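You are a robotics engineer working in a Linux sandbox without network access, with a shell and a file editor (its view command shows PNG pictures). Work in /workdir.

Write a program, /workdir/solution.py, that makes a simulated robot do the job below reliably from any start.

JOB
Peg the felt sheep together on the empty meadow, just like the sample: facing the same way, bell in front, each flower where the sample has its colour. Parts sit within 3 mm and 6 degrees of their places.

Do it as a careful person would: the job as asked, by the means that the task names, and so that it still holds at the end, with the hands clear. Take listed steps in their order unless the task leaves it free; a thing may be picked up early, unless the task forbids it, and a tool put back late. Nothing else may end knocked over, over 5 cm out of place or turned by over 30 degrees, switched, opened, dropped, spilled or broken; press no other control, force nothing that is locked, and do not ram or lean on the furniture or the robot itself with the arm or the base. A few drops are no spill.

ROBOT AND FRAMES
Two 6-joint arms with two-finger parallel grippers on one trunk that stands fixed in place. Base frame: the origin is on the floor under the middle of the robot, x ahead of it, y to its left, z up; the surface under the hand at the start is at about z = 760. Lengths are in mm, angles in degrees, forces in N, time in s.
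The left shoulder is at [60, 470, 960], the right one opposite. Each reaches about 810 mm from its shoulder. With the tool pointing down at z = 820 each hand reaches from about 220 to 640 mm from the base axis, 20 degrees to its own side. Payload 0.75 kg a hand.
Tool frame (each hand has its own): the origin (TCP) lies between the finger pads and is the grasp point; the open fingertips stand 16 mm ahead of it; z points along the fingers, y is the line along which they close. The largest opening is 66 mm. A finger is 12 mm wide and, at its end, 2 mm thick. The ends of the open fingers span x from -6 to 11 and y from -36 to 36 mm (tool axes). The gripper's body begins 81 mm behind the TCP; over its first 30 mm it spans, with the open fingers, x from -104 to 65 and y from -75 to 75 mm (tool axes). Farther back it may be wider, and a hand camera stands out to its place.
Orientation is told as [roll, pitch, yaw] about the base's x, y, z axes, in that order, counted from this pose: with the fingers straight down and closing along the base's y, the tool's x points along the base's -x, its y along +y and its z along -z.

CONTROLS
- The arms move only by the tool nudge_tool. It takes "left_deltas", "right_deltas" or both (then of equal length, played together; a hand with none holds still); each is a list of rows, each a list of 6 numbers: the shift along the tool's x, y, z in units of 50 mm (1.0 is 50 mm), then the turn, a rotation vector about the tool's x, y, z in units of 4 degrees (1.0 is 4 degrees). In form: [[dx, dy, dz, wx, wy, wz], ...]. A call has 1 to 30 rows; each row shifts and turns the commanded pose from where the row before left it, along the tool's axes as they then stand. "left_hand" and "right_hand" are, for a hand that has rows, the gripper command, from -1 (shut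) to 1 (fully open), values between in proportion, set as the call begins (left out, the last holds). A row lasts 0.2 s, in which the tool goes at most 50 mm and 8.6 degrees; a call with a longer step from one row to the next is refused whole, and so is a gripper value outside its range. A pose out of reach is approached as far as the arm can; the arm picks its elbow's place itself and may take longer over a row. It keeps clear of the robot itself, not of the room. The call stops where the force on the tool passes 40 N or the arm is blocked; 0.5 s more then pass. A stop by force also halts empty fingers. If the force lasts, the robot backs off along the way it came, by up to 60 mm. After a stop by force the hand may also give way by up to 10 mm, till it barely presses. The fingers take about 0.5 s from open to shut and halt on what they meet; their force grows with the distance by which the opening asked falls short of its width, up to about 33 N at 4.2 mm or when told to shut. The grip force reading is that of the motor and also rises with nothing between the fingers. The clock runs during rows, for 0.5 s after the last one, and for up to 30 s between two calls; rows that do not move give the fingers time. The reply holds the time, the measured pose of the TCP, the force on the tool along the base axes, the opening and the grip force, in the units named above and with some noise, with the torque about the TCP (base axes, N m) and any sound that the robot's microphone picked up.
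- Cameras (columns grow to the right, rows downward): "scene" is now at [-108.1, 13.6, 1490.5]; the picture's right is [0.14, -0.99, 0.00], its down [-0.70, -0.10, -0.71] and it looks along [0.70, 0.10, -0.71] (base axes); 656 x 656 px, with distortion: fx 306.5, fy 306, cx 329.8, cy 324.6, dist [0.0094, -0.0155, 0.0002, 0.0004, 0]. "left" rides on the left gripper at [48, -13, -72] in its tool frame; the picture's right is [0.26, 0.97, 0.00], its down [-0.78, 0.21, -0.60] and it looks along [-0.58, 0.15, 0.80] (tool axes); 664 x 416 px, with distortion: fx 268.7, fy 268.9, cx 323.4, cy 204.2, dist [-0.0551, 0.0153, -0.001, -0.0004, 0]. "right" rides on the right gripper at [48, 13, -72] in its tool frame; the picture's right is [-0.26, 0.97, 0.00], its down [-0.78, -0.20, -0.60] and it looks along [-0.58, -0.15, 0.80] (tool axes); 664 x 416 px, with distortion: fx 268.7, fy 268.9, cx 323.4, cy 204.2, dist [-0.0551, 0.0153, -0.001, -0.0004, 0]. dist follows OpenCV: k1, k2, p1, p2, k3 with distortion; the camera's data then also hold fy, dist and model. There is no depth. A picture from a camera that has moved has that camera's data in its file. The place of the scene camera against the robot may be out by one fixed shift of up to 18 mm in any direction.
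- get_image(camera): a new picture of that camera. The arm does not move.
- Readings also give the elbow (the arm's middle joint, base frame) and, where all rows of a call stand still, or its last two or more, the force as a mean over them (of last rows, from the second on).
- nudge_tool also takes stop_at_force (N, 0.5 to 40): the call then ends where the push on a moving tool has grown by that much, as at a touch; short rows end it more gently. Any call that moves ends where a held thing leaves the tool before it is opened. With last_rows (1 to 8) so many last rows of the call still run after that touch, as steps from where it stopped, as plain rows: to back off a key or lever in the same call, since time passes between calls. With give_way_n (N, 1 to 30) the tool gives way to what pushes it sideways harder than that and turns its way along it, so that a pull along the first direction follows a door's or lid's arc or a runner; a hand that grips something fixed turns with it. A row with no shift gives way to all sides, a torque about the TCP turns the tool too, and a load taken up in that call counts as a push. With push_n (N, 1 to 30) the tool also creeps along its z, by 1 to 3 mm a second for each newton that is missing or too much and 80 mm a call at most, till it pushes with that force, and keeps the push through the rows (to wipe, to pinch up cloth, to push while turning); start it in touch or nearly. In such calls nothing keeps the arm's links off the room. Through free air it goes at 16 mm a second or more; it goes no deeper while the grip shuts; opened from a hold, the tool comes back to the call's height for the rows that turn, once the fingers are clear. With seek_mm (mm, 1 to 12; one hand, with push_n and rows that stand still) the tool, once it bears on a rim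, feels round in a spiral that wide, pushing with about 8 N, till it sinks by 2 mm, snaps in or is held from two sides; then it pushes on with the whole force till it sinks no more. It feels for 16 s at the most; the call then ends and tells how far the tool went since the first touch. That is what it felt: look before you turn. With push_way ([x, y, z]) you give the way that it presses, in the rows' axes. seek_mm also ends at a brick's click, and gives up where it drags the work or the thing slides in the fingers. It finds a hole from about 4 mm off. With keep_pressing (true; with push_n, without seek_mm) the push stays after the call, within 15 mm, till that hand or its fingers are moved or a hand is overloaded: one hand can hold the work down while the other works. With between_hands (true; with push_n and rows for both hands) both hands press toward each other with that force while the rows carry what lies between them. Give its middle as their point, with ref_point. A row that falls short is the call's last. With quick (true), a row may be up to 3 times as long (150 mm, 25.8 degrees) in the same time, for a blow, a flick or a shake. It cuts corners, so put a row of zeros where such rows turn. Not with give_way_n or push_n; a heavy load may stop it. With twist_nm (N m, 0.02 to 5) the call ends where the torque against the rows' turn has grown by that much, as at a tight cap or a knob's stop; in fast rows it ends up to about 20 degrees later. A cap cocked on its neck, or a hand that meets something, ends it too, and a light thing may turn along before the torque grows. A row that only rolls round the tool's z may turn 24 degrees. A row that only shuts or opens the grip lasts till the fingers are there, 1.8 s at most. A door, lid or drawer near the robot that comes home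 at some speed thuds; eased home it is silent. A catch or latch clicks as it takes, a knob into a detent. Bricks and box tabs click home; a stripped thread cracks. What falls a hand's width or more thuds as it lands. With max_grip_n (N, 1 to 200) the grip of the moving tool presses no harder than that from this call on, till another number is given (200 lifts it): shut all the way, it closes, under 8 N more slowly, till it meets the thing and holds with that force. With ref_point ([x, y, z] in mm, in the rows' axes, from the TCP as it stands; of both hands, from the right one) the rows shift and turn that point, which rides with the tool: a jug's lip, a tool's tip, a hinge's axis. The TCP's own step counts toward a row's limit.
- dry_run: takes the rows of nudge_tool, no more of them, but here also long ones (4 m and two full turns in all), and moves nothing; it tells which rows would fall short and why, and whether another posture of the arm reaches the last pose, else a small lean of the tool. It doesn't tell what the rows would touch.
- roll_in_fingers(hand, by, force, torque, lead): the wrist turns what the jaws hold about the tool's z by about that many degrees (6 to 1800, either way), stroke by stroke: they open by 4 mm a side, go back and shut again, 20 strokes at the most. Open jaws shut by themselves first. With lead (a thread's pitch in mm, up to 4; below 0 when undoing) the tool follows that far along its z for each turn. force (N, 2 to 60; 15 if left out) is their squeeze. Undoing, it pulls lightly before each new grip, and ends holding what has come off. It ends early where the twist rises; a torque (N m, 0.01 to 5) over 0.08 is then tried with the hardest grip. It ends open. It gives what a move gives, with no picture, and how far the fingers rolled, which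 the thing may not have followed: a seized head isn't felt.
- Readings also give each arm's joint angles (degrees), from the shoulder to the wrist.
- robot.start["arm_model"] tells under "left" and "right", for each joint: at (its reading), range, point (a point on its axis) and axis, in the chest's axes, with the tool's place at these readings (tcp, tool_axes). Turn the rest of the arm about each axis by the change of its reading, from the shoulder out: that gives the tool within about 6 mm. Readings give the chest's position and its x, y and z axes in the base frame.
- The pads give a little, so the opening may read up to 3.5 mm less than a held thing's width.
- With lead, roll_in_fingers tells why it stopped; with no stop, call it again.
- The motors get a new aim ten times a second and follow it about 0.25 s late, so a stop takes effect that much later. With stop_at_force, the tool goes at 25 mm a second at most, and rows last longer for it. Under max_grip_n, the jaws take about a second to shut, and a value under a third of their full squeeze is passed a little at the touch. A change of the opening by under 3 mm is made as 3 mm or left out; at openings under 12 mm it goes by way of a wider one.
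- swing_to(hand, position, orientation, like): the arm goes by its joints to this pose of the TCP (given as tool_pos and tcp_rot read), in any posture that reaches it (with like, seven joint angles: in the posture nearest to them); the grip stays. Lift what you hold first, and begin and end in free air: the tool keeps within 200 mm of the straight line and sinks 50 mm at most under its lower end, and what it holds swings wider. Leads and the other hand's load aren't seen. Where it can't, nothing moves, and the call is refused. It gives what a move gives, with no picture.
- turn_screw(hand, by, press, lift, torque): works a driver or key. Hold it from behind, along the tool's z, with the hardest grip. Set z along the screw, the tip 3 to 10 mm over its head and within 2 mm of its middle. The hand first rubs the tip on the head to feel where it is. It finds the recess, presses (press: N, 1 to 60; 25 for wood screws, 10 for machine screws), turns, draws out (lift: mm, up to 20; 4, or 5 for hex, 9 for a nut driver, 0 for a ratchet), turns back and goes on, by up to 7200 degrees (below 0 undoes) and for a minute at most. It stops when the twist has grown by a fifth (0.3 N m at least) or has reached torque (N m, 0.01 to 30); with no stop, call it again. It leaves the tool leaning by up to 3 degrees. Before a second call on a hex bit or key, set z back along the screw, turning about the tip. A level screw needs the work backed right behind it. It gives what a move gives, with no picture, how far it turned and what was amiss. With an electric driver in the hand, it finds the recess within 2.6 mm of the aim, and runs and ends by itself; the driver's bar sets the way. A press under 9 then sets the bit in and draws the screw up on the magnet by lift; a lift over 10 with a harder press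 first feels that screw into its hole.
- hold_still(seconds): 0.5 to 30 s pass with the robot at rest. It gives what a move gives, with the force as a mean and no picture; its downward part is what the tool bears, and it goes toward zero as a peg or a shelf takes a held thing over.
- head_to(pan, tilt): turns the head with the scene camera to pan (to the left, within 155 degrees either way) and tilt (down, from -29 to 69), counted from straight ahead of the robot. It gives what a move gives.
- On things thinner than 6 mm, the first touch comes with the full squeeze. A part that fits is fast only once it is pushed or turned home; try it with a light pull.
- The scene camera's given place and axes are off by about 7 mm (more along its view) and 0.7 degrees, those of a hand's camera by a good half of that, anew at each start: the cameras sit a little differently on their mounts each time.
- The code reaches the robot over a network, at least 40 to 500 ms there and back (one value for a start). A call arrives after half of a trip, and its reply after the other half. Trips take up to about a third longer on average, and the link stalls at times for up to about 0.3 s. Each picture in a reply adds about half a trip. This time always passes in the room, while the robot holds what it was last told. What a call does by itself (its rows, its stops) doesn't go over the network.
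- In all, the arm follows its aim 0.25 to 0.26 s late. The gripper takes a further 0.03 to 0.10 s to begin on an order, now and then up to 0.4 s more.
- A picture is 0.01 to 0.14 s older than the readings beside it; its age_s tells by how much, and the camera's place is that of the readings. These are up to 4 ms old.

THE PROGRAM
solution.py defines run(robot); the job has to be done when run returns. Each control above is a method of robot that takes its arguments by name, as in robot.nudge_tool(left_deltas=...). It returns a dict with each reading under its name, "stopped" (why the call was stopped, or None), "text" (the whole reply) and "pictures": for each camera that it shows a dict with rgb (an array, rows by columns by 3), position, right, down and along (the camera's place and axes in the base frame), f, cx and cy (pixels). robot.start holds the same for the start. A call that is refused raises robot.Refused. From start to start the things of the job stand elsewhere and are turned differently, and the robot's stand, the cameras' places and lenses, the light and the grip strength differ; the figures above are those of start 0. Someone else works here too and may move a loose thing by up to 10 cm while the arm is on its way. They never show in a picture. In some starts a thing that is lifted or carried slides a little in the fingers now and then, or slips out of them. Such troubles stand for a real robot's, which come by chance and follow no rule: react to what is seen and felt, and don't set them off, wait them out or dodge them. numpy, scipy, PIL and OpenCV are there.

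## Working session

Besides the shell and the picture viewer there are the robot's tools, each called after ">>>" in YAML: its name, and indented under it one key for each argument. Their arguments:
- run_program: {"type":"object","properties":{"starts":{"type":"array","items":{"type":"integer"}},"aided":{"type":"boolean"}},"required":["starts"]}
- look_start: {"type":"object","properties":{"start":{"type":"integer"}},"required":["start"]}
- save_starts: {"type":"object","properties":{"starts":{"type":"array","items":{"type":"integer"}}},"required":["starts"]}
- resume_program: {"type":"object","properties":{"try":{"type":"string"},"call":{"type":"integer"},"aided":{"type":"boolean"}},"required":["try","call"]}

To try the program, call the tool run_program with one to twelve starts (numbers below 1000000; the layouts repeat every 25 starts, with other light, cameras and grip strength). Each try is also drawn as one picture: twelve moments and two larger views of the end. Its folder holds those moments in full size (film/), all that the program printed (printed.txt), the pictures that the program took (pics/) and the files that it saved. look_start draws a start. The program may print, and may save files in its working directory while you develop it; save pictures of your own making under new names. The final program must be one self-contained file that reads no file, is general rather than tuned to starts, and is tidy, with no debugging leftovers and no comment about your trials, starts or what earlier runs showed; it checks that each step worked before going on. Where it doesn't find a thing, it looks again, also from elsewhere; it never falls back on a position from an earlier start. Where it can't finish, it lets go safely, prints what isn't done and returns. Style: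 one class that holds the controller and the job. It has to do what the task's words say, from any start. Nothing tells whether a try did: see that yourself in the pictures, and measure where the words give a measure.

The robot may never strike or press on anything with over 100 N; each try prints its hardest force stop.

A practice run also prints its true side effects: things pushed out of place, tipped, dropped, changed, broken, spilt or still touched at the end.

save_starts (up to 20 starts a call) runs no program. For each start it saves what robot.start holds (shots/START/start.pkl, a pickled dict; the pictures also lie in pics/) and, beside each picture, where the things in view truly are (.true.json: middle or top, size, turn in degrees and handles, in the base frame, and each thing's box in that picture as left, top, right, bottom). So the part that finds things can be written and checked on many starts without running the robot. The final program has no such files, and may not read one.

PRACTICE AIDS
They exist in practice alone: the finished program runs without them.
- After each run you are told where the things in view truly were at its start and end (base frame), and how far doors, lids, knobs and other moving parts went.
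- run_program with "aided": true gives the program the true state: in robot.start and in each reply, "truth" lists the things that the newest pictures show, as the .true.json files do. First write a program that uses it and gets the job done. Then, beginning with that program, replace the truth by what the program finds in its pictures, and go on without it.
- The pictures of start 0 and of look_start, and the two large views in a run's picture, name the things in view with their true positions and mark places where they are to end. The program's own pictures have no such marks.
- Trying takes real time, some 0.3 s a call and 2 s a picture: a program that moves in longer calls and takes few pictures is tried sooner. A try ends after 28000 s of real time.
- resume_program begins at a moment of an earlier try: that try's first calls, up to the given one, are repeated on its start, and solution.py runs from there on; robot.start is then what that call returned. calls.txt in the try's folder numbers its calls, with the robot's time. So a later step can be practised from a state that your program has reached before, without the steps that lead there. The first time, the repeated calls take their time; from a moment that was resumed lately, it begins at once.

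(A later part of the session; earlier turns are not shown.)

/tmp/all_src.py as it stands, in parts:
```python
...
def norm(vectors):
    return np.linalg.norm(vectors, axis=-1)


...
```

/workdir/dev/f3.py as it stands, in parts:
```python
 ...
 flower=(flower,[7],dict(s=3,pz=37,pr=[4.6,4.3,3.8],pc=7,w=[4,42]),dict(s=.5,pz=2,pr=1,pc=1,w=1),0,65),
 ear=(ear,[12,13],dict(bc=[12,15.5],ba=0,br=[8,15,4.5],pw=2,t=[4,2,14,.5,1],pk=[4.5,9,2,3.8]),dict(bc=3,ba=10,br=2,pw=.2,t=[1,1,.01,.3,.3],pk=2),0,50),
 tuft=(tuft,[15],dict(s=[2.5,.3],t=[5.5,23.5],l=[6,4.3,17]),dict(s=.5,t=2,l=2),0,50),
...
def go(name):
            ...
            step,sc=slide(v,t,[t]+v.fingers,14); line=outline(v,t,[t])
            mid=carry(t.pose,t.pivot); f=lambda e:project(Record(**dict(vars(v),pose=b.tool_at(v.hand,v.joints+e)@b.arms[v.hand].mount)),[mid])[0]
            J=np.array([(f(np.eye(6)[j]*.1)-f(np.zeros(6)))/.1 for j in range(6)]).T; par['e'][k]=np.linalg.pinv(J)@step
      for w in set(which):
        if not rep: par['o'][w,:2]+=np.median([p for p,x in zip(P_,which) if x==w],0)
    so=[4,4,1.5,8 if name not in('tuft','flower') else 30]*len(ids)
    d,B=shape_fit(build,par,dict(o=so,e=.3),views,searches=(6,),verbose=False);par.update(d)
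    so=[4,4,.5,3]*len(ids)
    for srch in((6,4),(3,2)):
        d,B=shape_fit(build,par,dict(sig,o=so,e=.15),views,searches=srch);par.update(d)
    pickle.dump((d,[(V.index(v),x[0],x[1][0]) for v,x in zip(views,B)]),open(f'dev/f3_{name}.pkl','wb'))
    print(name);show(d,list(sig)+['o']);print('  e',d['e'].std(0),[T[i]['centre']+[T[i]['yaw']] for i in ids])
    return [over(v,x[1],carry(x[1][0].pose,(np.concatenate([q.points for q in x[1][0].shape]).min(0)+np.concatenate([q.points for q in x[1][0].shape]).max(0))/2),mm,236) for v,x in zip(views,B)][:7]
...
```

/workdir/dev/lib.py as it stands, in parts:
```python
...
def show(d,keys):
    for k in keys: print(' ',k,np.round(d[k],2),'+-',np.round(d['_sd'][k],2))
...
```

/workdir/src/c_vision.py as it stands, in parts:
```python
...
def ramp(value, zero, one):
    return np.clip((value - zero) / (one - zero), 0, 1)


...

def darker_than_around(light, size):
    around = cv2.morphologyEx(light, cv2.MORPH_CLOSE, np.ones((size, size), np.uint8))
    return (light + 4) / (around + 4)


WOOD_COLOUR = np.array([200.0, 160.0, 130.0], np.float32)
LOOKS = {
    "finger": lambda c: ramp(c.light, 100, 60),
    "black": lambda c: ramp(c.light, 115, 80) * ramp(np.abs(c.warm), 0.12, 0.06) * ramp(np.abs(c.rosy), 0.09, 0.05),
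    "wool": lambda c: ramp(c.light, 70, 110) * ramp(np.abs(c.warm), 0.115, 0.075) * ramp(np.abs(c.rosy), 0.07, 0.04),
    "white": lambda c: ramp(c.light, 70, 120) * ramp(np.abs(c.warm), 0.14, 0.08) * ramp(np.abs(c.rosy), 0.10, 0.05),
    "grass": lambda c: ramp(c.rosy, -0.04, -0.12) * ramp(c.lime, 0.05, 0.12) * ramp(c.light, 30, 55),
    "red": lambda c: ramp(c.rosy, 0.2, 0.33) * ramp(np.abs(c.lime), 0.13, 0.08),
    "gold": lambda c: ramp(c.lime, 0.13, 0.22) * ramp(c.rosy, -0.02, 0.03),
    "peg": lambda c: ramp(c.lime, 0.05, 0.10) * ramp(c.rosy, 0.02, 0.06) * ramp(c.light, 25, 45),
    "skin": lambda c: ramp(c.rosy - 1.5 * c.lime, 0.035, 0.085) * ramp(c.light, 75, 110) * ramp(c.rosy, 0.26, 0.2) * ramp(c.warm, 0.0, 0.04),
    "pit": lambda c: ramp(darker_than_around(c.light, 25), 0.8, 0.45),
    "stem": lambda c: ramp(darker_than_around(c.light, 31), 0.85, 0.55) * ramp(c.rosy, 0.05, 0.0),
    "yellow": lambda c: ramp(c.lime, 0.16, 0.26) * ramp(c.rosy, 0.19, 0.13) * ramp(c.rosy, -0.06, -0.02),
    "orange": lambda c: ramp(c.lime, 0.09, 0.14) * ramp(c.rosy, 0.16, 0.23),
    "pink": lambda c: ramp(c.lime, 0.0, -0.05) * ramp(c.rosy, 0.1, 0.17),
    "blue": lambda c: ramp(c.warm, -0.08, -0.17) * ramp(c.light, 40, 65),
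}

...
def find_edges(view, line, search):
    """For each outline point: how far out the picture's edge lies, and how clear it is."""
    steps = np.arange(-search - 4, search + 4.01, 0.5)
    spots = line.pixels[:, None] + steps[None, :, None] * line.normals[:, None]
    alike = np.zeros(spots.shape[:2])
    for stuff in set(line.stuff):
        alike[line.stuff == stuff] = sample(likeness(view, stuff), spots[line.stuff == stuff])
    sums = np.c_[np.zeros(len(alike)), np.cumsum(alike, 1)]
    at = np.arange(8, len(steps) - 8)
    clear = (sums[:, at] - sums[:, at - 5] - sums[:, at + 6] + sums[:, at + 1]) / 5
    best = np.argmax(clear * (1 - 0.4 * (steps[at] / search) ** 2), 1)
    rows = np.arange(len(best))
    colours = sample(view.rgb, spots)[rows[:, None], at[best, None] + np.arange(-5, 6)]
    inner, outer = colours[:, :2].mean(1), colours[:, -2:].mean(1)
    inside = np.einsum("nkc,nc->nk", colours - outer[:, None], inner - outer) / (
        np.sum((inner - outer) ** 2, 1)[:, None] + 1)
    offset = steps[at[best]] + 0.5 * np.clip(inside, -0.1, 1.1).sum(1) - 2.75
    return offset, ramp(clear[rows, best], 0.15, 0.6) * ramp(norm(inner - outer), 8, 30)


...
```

```bash
cd /workdir && python3 - <<'E'
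s=open('src/c_vision.py').read()
a=s.index('LOOKS = {');b=s.index('}\n',a)
s=s[:a]+'''LOOKS = {
    "finger": lambda c: dark(c.light, 150, 45),
    "black": lambda c: dark(c.light, 170, 35) * ramp(np.hypot(c.rosy - 0.04, c.lime - 0.03), 0.16, 0.05),
    "wool": lambda c: ramp(c.light, 50, 130) * ramp(np.abs(c.warm - 0.02), 0.15, 0.04) * ramp(np.abs(c.rosy - 0.02), 0.11, 0.05),
    "white": lambda c: dark(c.light, 50, 150) * ramp(np.hypot(c.rosy - 0.03, c.lime - 0.03), 0.13, 0.04),
    "grass": lambda c: ramp(c.rosy, 0.0, -0.1) * ramp(c.lime, 0.05, 0.12) * ramp(c.light, 30, 60),
    "red": lambda c: ramp(c.rosy, 0.16, 0.3) * ramp(np.abs(c.lime), 0.13, 0.08),
    "gold": lambda c: ramp(c.lime, 0.1, 0.19) * ramp(c.rosy, -0.02, 0.03),
    "peg": lambda c: ramp(c.lime, 0.05, 0.105) * ramp(c.rosy, 0.02, 0.06) * ramp(c.light, 20, 40),
    "skin": lambda c: ramp(c.rosy - 1.5 * c.lime, 0.02, 0.09) * ramp(c.light, 60, 110) * ramp(c.rosy, 0.26, 0.2) * ramp(c.warm, 0.0, 0.04),
    "pit": lambda c: ramp(darker_than_around(c.light, 25), 0.85, 0.35),
    "stem": lambda c: dark(c.light, 130, 35) * ramp(c.rosy, 0.03, -0.04) * ramp(c.lime, 0.0, 0.06),
    "yellow": lambda c: ramp(c.lime, 0.14, 0.26) * ramp(c.rosy, 0.19, 0.13) * ramp(c.rosy, -0.06, -0.02),
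    "orange": lambda c: ramp(c.lime, 0.09, 0.14) * ramp(c.rosy, 0.16, 0.23),
    "pink": lambda c: ramp(c.lime, 0.01, -0.05) * ramp(c.rosy, 0.1, 0.17),
    "blue": lambda c: ramp(c.warm, -0.04, -0.17) * ramp(c.light, 30, 55),
'''+s[b:]
s=s.replace('''def darker_than_around(''','''def dark(light, zero, one):
    return ramp(np.log(light + 5), np.log(zero + 5), np.log(one + 5))


def darker_than_around(''')
s=s.replace("ramp(clear[rows, best], 0.15, 0.6) * ramp(norm(inner - outer), 8, 30)","ramp(clear[rows, best], 0.08, 0.3) * ramp(norm(inner - outer), 8, 25)")
open('src/c_vision.py','w').write(s)
s=open('dev/f3.py').read()
s=s.replace("dict(bc=[12,15.5],ba=0,br=[8,15,4.5],pw=2,t=[4,2,14,.5,1],pk=[4.5,9,2,3.8]),dict(bc=3,ba=10,br=2,pw=.2,t=[1,1,.01,.3,.3],pk=2)","dict(bc=[12,15.5],ba=5,br=[8,15,4.5],pw=2,t=[4,2,14,.5,1],pk=[4.5,9,2,3.8]),dict(bc=3,ba=10,br=2,pw=.2,t=[1,1,.01,.3,.3],pk=2,tilt=3)")
s=s.replace("    if 0:","    if name=='ear': par['o'][:,:2]-=[16*np.array([-np.sin(np.radians(y)),np.cos(np.radians(y))]) for y in par['o'][:,3]]\n    if 0:")
s=s.replace("for srch in((6,4),(3,2)):","for srch in((6,4,4),(3,3,2,2)):").replace("searches=srch)","searches=srch,verbose=False)").replace("e=.15)","e=.25)")
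s=s.replace("print(name);","r=np.concatenate([x[1] for x in d['_res']]);print(name,len(r),np.median(abs(r)),(abs(r)>1.3).mean());")
s=s.replace("show(d,list(sig)+['o']);print('  e',d['e'].std(0),","print({k:np.round(d[k],1).tolist() for k in list(sig)+['o']});print('  e',d['e'].std(0),")
open('dev/f3.py','w').write(s)
E
python3 dev/f3.py head collar body flower ear tuft leg
```

```text
head 1063 0.2659116740284622 0.02539981185324553
{'r': [24.3, 18.2, 19.1], 'c': [3.9, 15.9], 'pw': 2.1, 'sr': [5.5, 9.8, 10.3], 'sc': [-21.7, 10.2], 'mr': [12.4, 14.4, 12.9], 'mc': [-8.7, 13.9], 'th': [-2.0, 3.3], 'sl': [12.9, 9.6, 4.2, 2.5], 'eye': [-10.4, 12.1, 23.2, 4.6, 123.2, 23.9], 'nose': [-26.9, 13.8, 4.4, 19.7], 'o': [[272.0, -225.6, 759.5, 141.7]]}
  e [0.07 0.08 0.15 0.15 0.17 0.21] [[284.0, -226.0, 777.0, 142.0]]
collar 758 0.14445809921889957 0.013192612137203167
{'r': 15.0, 'h': 8.7, 'k': 1.0, 'b': [-18.6, 4.5, 4.0], 's': 4.7, 'o': [[377.3, -199.3, 760.2, 31.4]]}
  e [0.13 0.07 0.1  0.07 0.1  0.08] [[387.0, -197.0, 764.0, 32.0]]
body 1035 0.2375965786558428 0.00966183574879227
{'r': [44.1, 27.6, 22.2], 'cz': 19.9, 'pw': 3.9, 'n': [-27.6, 45.6, 69.3, 4.4, 0.6, 1.4], 't': [32.5, 42.1, 3.3, 17.0], 'o': [[485.4, -199.8, 760.7, -87.1]]}
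  e [0.14 0.09 0.1  0.2  0.17 0.19] [[494.0, -195.0, 796.0, -86.0]]
flower 583 0.16099373208985954 0.05317324185248713
{'s': 2.8, 'pz': 37.4, 'pr': [4.2, 4.7, 4.2], 'pc': 7.5, 'w': [4.1, 41.6], 'o': [[293.3, -159.5, 766.4, -92.6]]}
  e [0.33 0.19 0.21 0.17 0.21 0.04] [[302.0, -158.0, 785.0, -92.0]]
ear 1169 0.5150282499569306 0.1437125748502994
{'bc': [11.6, 14.8], 'ba': -2.7, 'br': [7.7, 14.4, 4.2], 'pw': 2.4, 't': [4.3, 1.8, 14.0, 0.8, 1.3], 'pk': [3.9, 9.3, 3.1, 4.5], 'tilt': -29.6, 'o': [[421.6, 94.1, 759.3, -65.3], [318.7, 144.5, 760.3, 23.1]]}
  e [0.2  0.17 0.18 0.18 0.22 0.19] [[444.0, 101.0, 764.0, -64.0], [322.0, 159.0, 764.0, 24.0]]
tuft 379 0.35142801425068465 0.052770448548812667
{'s': [2.9, 0.2], 't': [7.2, 22.1], 'l': [7.7, 2.1, 19.3], 'o': [[283.5, 87.5, 760.2, -74.7]]}
  e [0.12 0.2  0.22 0.08 0.15 0.04] [[287.0, 89.0, 774.0, -75.0]]
leg 369 0.24022663131724697 0.04336043360433604
{'l': [5.5, 1.7, 2.6, 55.8], 'o': [[301.9, -0.0, 764.7, -96.4]]}
  e [0.2  0.28 0.16 0.13 0.26 0.09] [[307.0, 2.0, 792.0, -92.0]]
```

View /workdir/v_a.png

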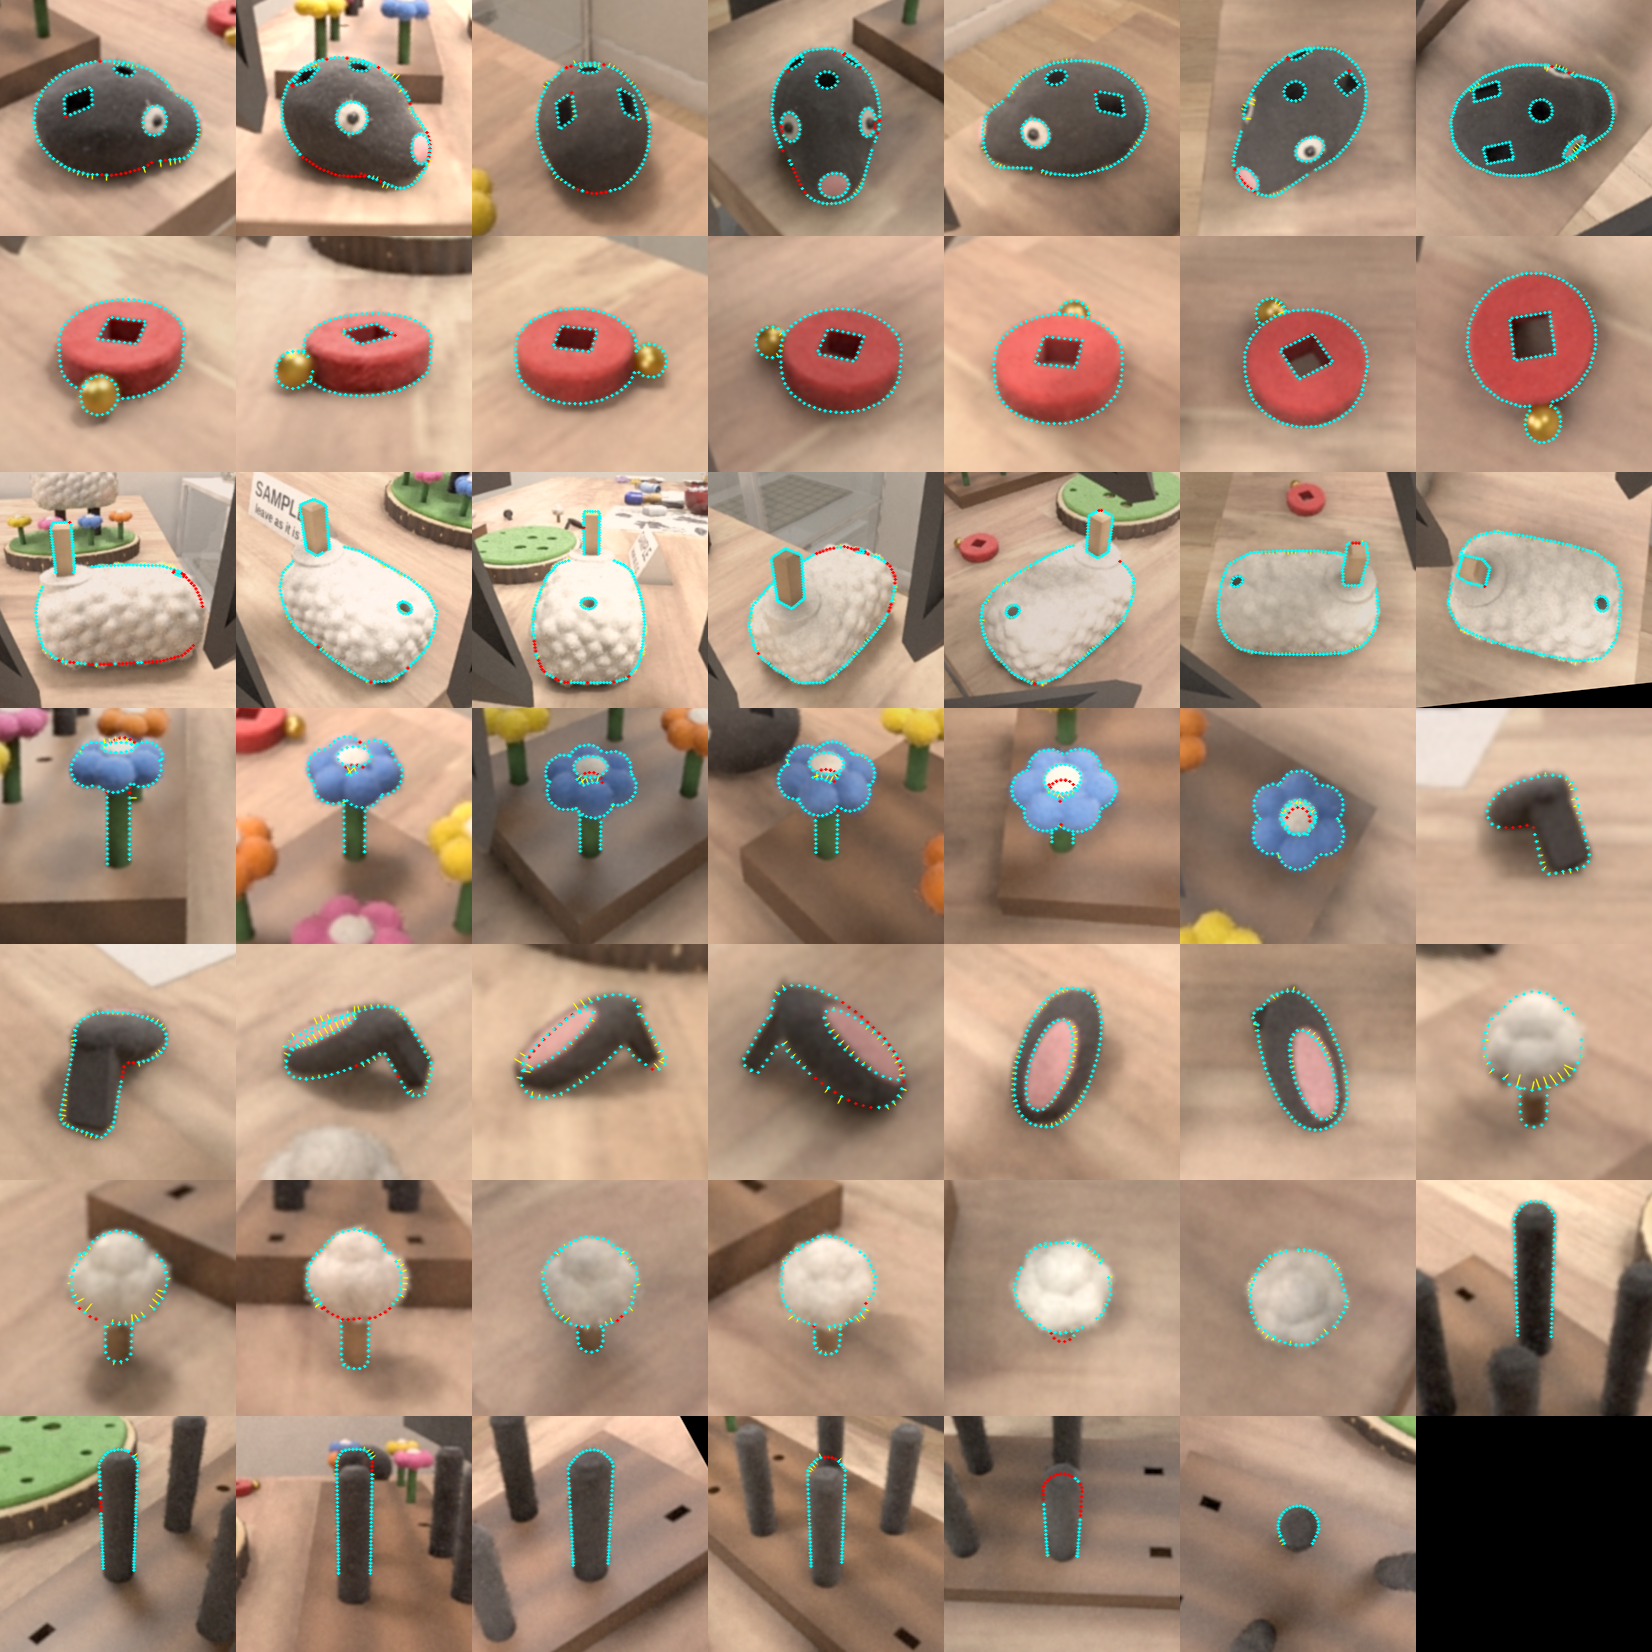

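```bash
cd /workdir; ls; ls src dev runs; wc -l src/*; cat src/a_geom.py
```

```text
dev
m1.py
m2.py
pics
runs
shots
solution.py
src
start0
tl.py
v_a.png
v_b.png
v_c.png
v_layouts.png
v_scenes.png
dev:
base0.py
crop.py
dry.py
e1.py
e2.py
e3.py
e4.py
e5.py
f1.py
f2.pkl
f2.py
f3.py
f3_body.pkl
f3_collar.pkl
f3_ear.pkl
f3_flower.pkl
f3_head.pkl
f3_leg.pkl
f3_tuft.pkl
f4.py
kin.py
lib.py
lib_head.txt
logger.py
mk.sh
mont.py
plot.py
pnp.pkl
t1.py
t10.py
t11.py
t2.py
t3.py
t4.py
t5.py
t6.py
t7.py
t8.py
t9.py
vis0.py

runs:
002_start1
004_start5
005_start4
005_start5
006_start5
007_start5
008_start5
009_start5

src:
a_geom.py
b_shapes.py
c_vision.py
e_motion.py
  139 src/a_geom.py
  101 src/b_shapes.py
  284 src/c_vision.py
  121 src/e_motion.py
  645 total
"""Peg the felt sheep together on the empty meadow, like the sample.

Lengths are in mm, angles in degrees, poses are 4 x 4 matrices in the base frame.
"""
import functools
import itertools
from types import SimpleNamespace as Record

import cv2
import numpy as np
from scipy import ndimage
from scipy.optimize import least_squares
from scipy.spatial import ConvexHull
from scipy.spatial.transform import Rotation

TABLE = 760.0
HANDS = ("left", "right")
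OTHER = {"left": "right", "right": "left"}
FULL_OPEN = 66.0


# ---------------------------------------------------------------- geometry

def shift(x=0.0, y=0.0, z=0.0):
    pose = np.eye(4)
    pose[:3, 3] = x, y, z
    return pose


def turn(axis, angle):
    """Rotation about one axis; an array of angles gives an array of poses."""
    angle = np.radians(angle)
    i, j = {"x": (1, 2), "y": (2, 0), "z": (0, 1)}[axis]
    pose = np.zeros(np.shape(angle) + (4, 4)) + np.eye(4)
    pose[..., i, i] = pose[..., j, j] = np.cos(angle)
    pose[..., j, i] = np.sin(angle)
    pose[..., i, j] = -np.sin(angle)
    return pose


def twist(six):
    """Pose from a shift and a rotation vector."""
    pose = shift(*six[:3])
    pose[:3, :3] = Rotation.from_rotvec(np.radians(six[3:])).as_matrix()
    return pose


def untwist(pose):
    return np.r_[pose[:3, 3], np.degrees(Rotation.from_matrix(pose[:3, :3]).as_rotvec())]


def inv(pose):
    return np.linalg.inv(pose)


def carry(pose, points):
    """Points (n x 3) moved by one pose, or by each of an array of poses."""
    return np.asarray(points, float) @ np.swapaxes(pose[..., :3, :3], -1, -2) + (
        pose[..., None, :3, 3] if pose.ndim > 2 else pose[:3, 3])


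def norm(vectors):
    return np.linalg.norm(vectors, axis=-1)


def wrap(angle):
    return (angle + 180.0) % 360.0 - 180.0


def heading(vector):
    return np.degrees(np.arctan2(vector[1], vector[0]))


def angle_between(a, b):
    return np.degrees(np.arccos(np.clip(np.sum(a * b, -1) / norm(a) / norm(b), -1, 1)))


def difference(pose, reference):
    """Shift and rotation, in base axes, that lead from the reference to the pose."""
    return np.r_[pose[:3, 3] - reference[:3, 3], untwist(pose @ inv(reference))[3:]]


def blend(a, b, share):
    step = difference(b, a) * share
    return shift(*(a[:3, 3] + step[:3])) @ twist(np.r_[0, 0, 0, step[3:]]) @ shift(*-a[:3, 3]) @ a


def pointing(azimuth, lean, spin=0.0):
    """Tool orientation: the fingers lean from straight down toward the azimuth."""
    return turn("z", azimuth) @ turn("y", -np.asarray(lean)) @ turn("z", spin) @ turn("y", 180.0)


# ---------------------------------------------------------------- arm kinematics

def arm_geometry(start, hand):
    """Link lengths and joint ranges of a six-joint arm with a spherical wrist."""
    model = start["arm_model"][hand]
    points = np.array(model["point"]) + start["chest position"]
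    shoulder, elbow, wrist = points[1], points[3], points[5]
    bend = angle_between(elbow - shoulder, wrist - elbow) - model["at"][3]
    return Record(
        shoulder=shoulder, upper=norm(elbow - shoulder), fore=norm(wrist - elbow), crank=-bend,
        tool=norm(np.array(model["tcp"]) + start["chest position"] - wrist),
        sense=np.sign(model["axis"][0][2]), range=np.array(model["range"])[[0, 1, 3, 4, 5, 6]])


def forward(arm, joints):
    """Frames of the elbow, the wrist and the tool."""
    q = np.moveaxis(np.asarray(joints, float), -1, 0)
    elbow = (shift(*arm.shoulder) @ turn("z", arm.sense * q[0]) @ turn("y", q[1] + arm.crank)
             @ shift(z=arm.upper))
    wrist = elbow @ turn("y", q[2] - arm.crank) @ shift(z=arm.fore)
    tool = (wrist @ turn("z", arm.sense * q[3]) @ turn("y", q[4]) @ turn("z", arm.sense * q[5])
            @ shift(z=arm.tool))
    return elbow, wrist, tool


def inverse(arm, tool):
    """Joint angles with the elbow up and the wrist bent down; NaN where out of reach."""
    reach = tool[..., :3, 3] - arm.tool * tool[..., :3, 2] - arm.shoulder
    azimuth = np.degrees(np.arctan2(reach[..., 1], reach[..., 0]))
    with np.errstate(invalid="ignore"):
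        bend = np.arccos((norm(reach) ** 2 - arm.upper ** 2 - arm.fore ** 2) / (2 * arm.upper * arm.fore))
    upper = np.degrees(np.arctan2(norm(reach[..., :2]), reach[..., 2])
                       - np.arctan2(arm.fore * np.sin(bend), arm.upper + arm.fore * np.cos(bend)))
    bend = np.degrees(bend)
    rest = turn("y", -upper - bend) @ turn("z", -azimuth) @ tool
    return np.stack([
        arm.sense * azimuth, upper - arm.crank, bend + arm.crank,
        arm.sense * np.degrees(np.arctan2(rest[..., 1, 2], rest[..., 0, 2])),
        np.degrees(np.arccos(np.clip(rest[..., 2, 2], -1, 1))),
        arm.sense * np.degrees(np.arctan2(rest[..., 2, 1], -rest[..., 2, 0]))], -1)


def read_pose(reply, hand):
    roll, pitch, yaw = reply[hand + "_tcp_rot"]
    return (shift(*reply[hand + "_tool_pos"]) @ turn("z", yaw) @ turn("y", pitch) @ turn("x", roll)
            @ turn("y", 180.0))
```

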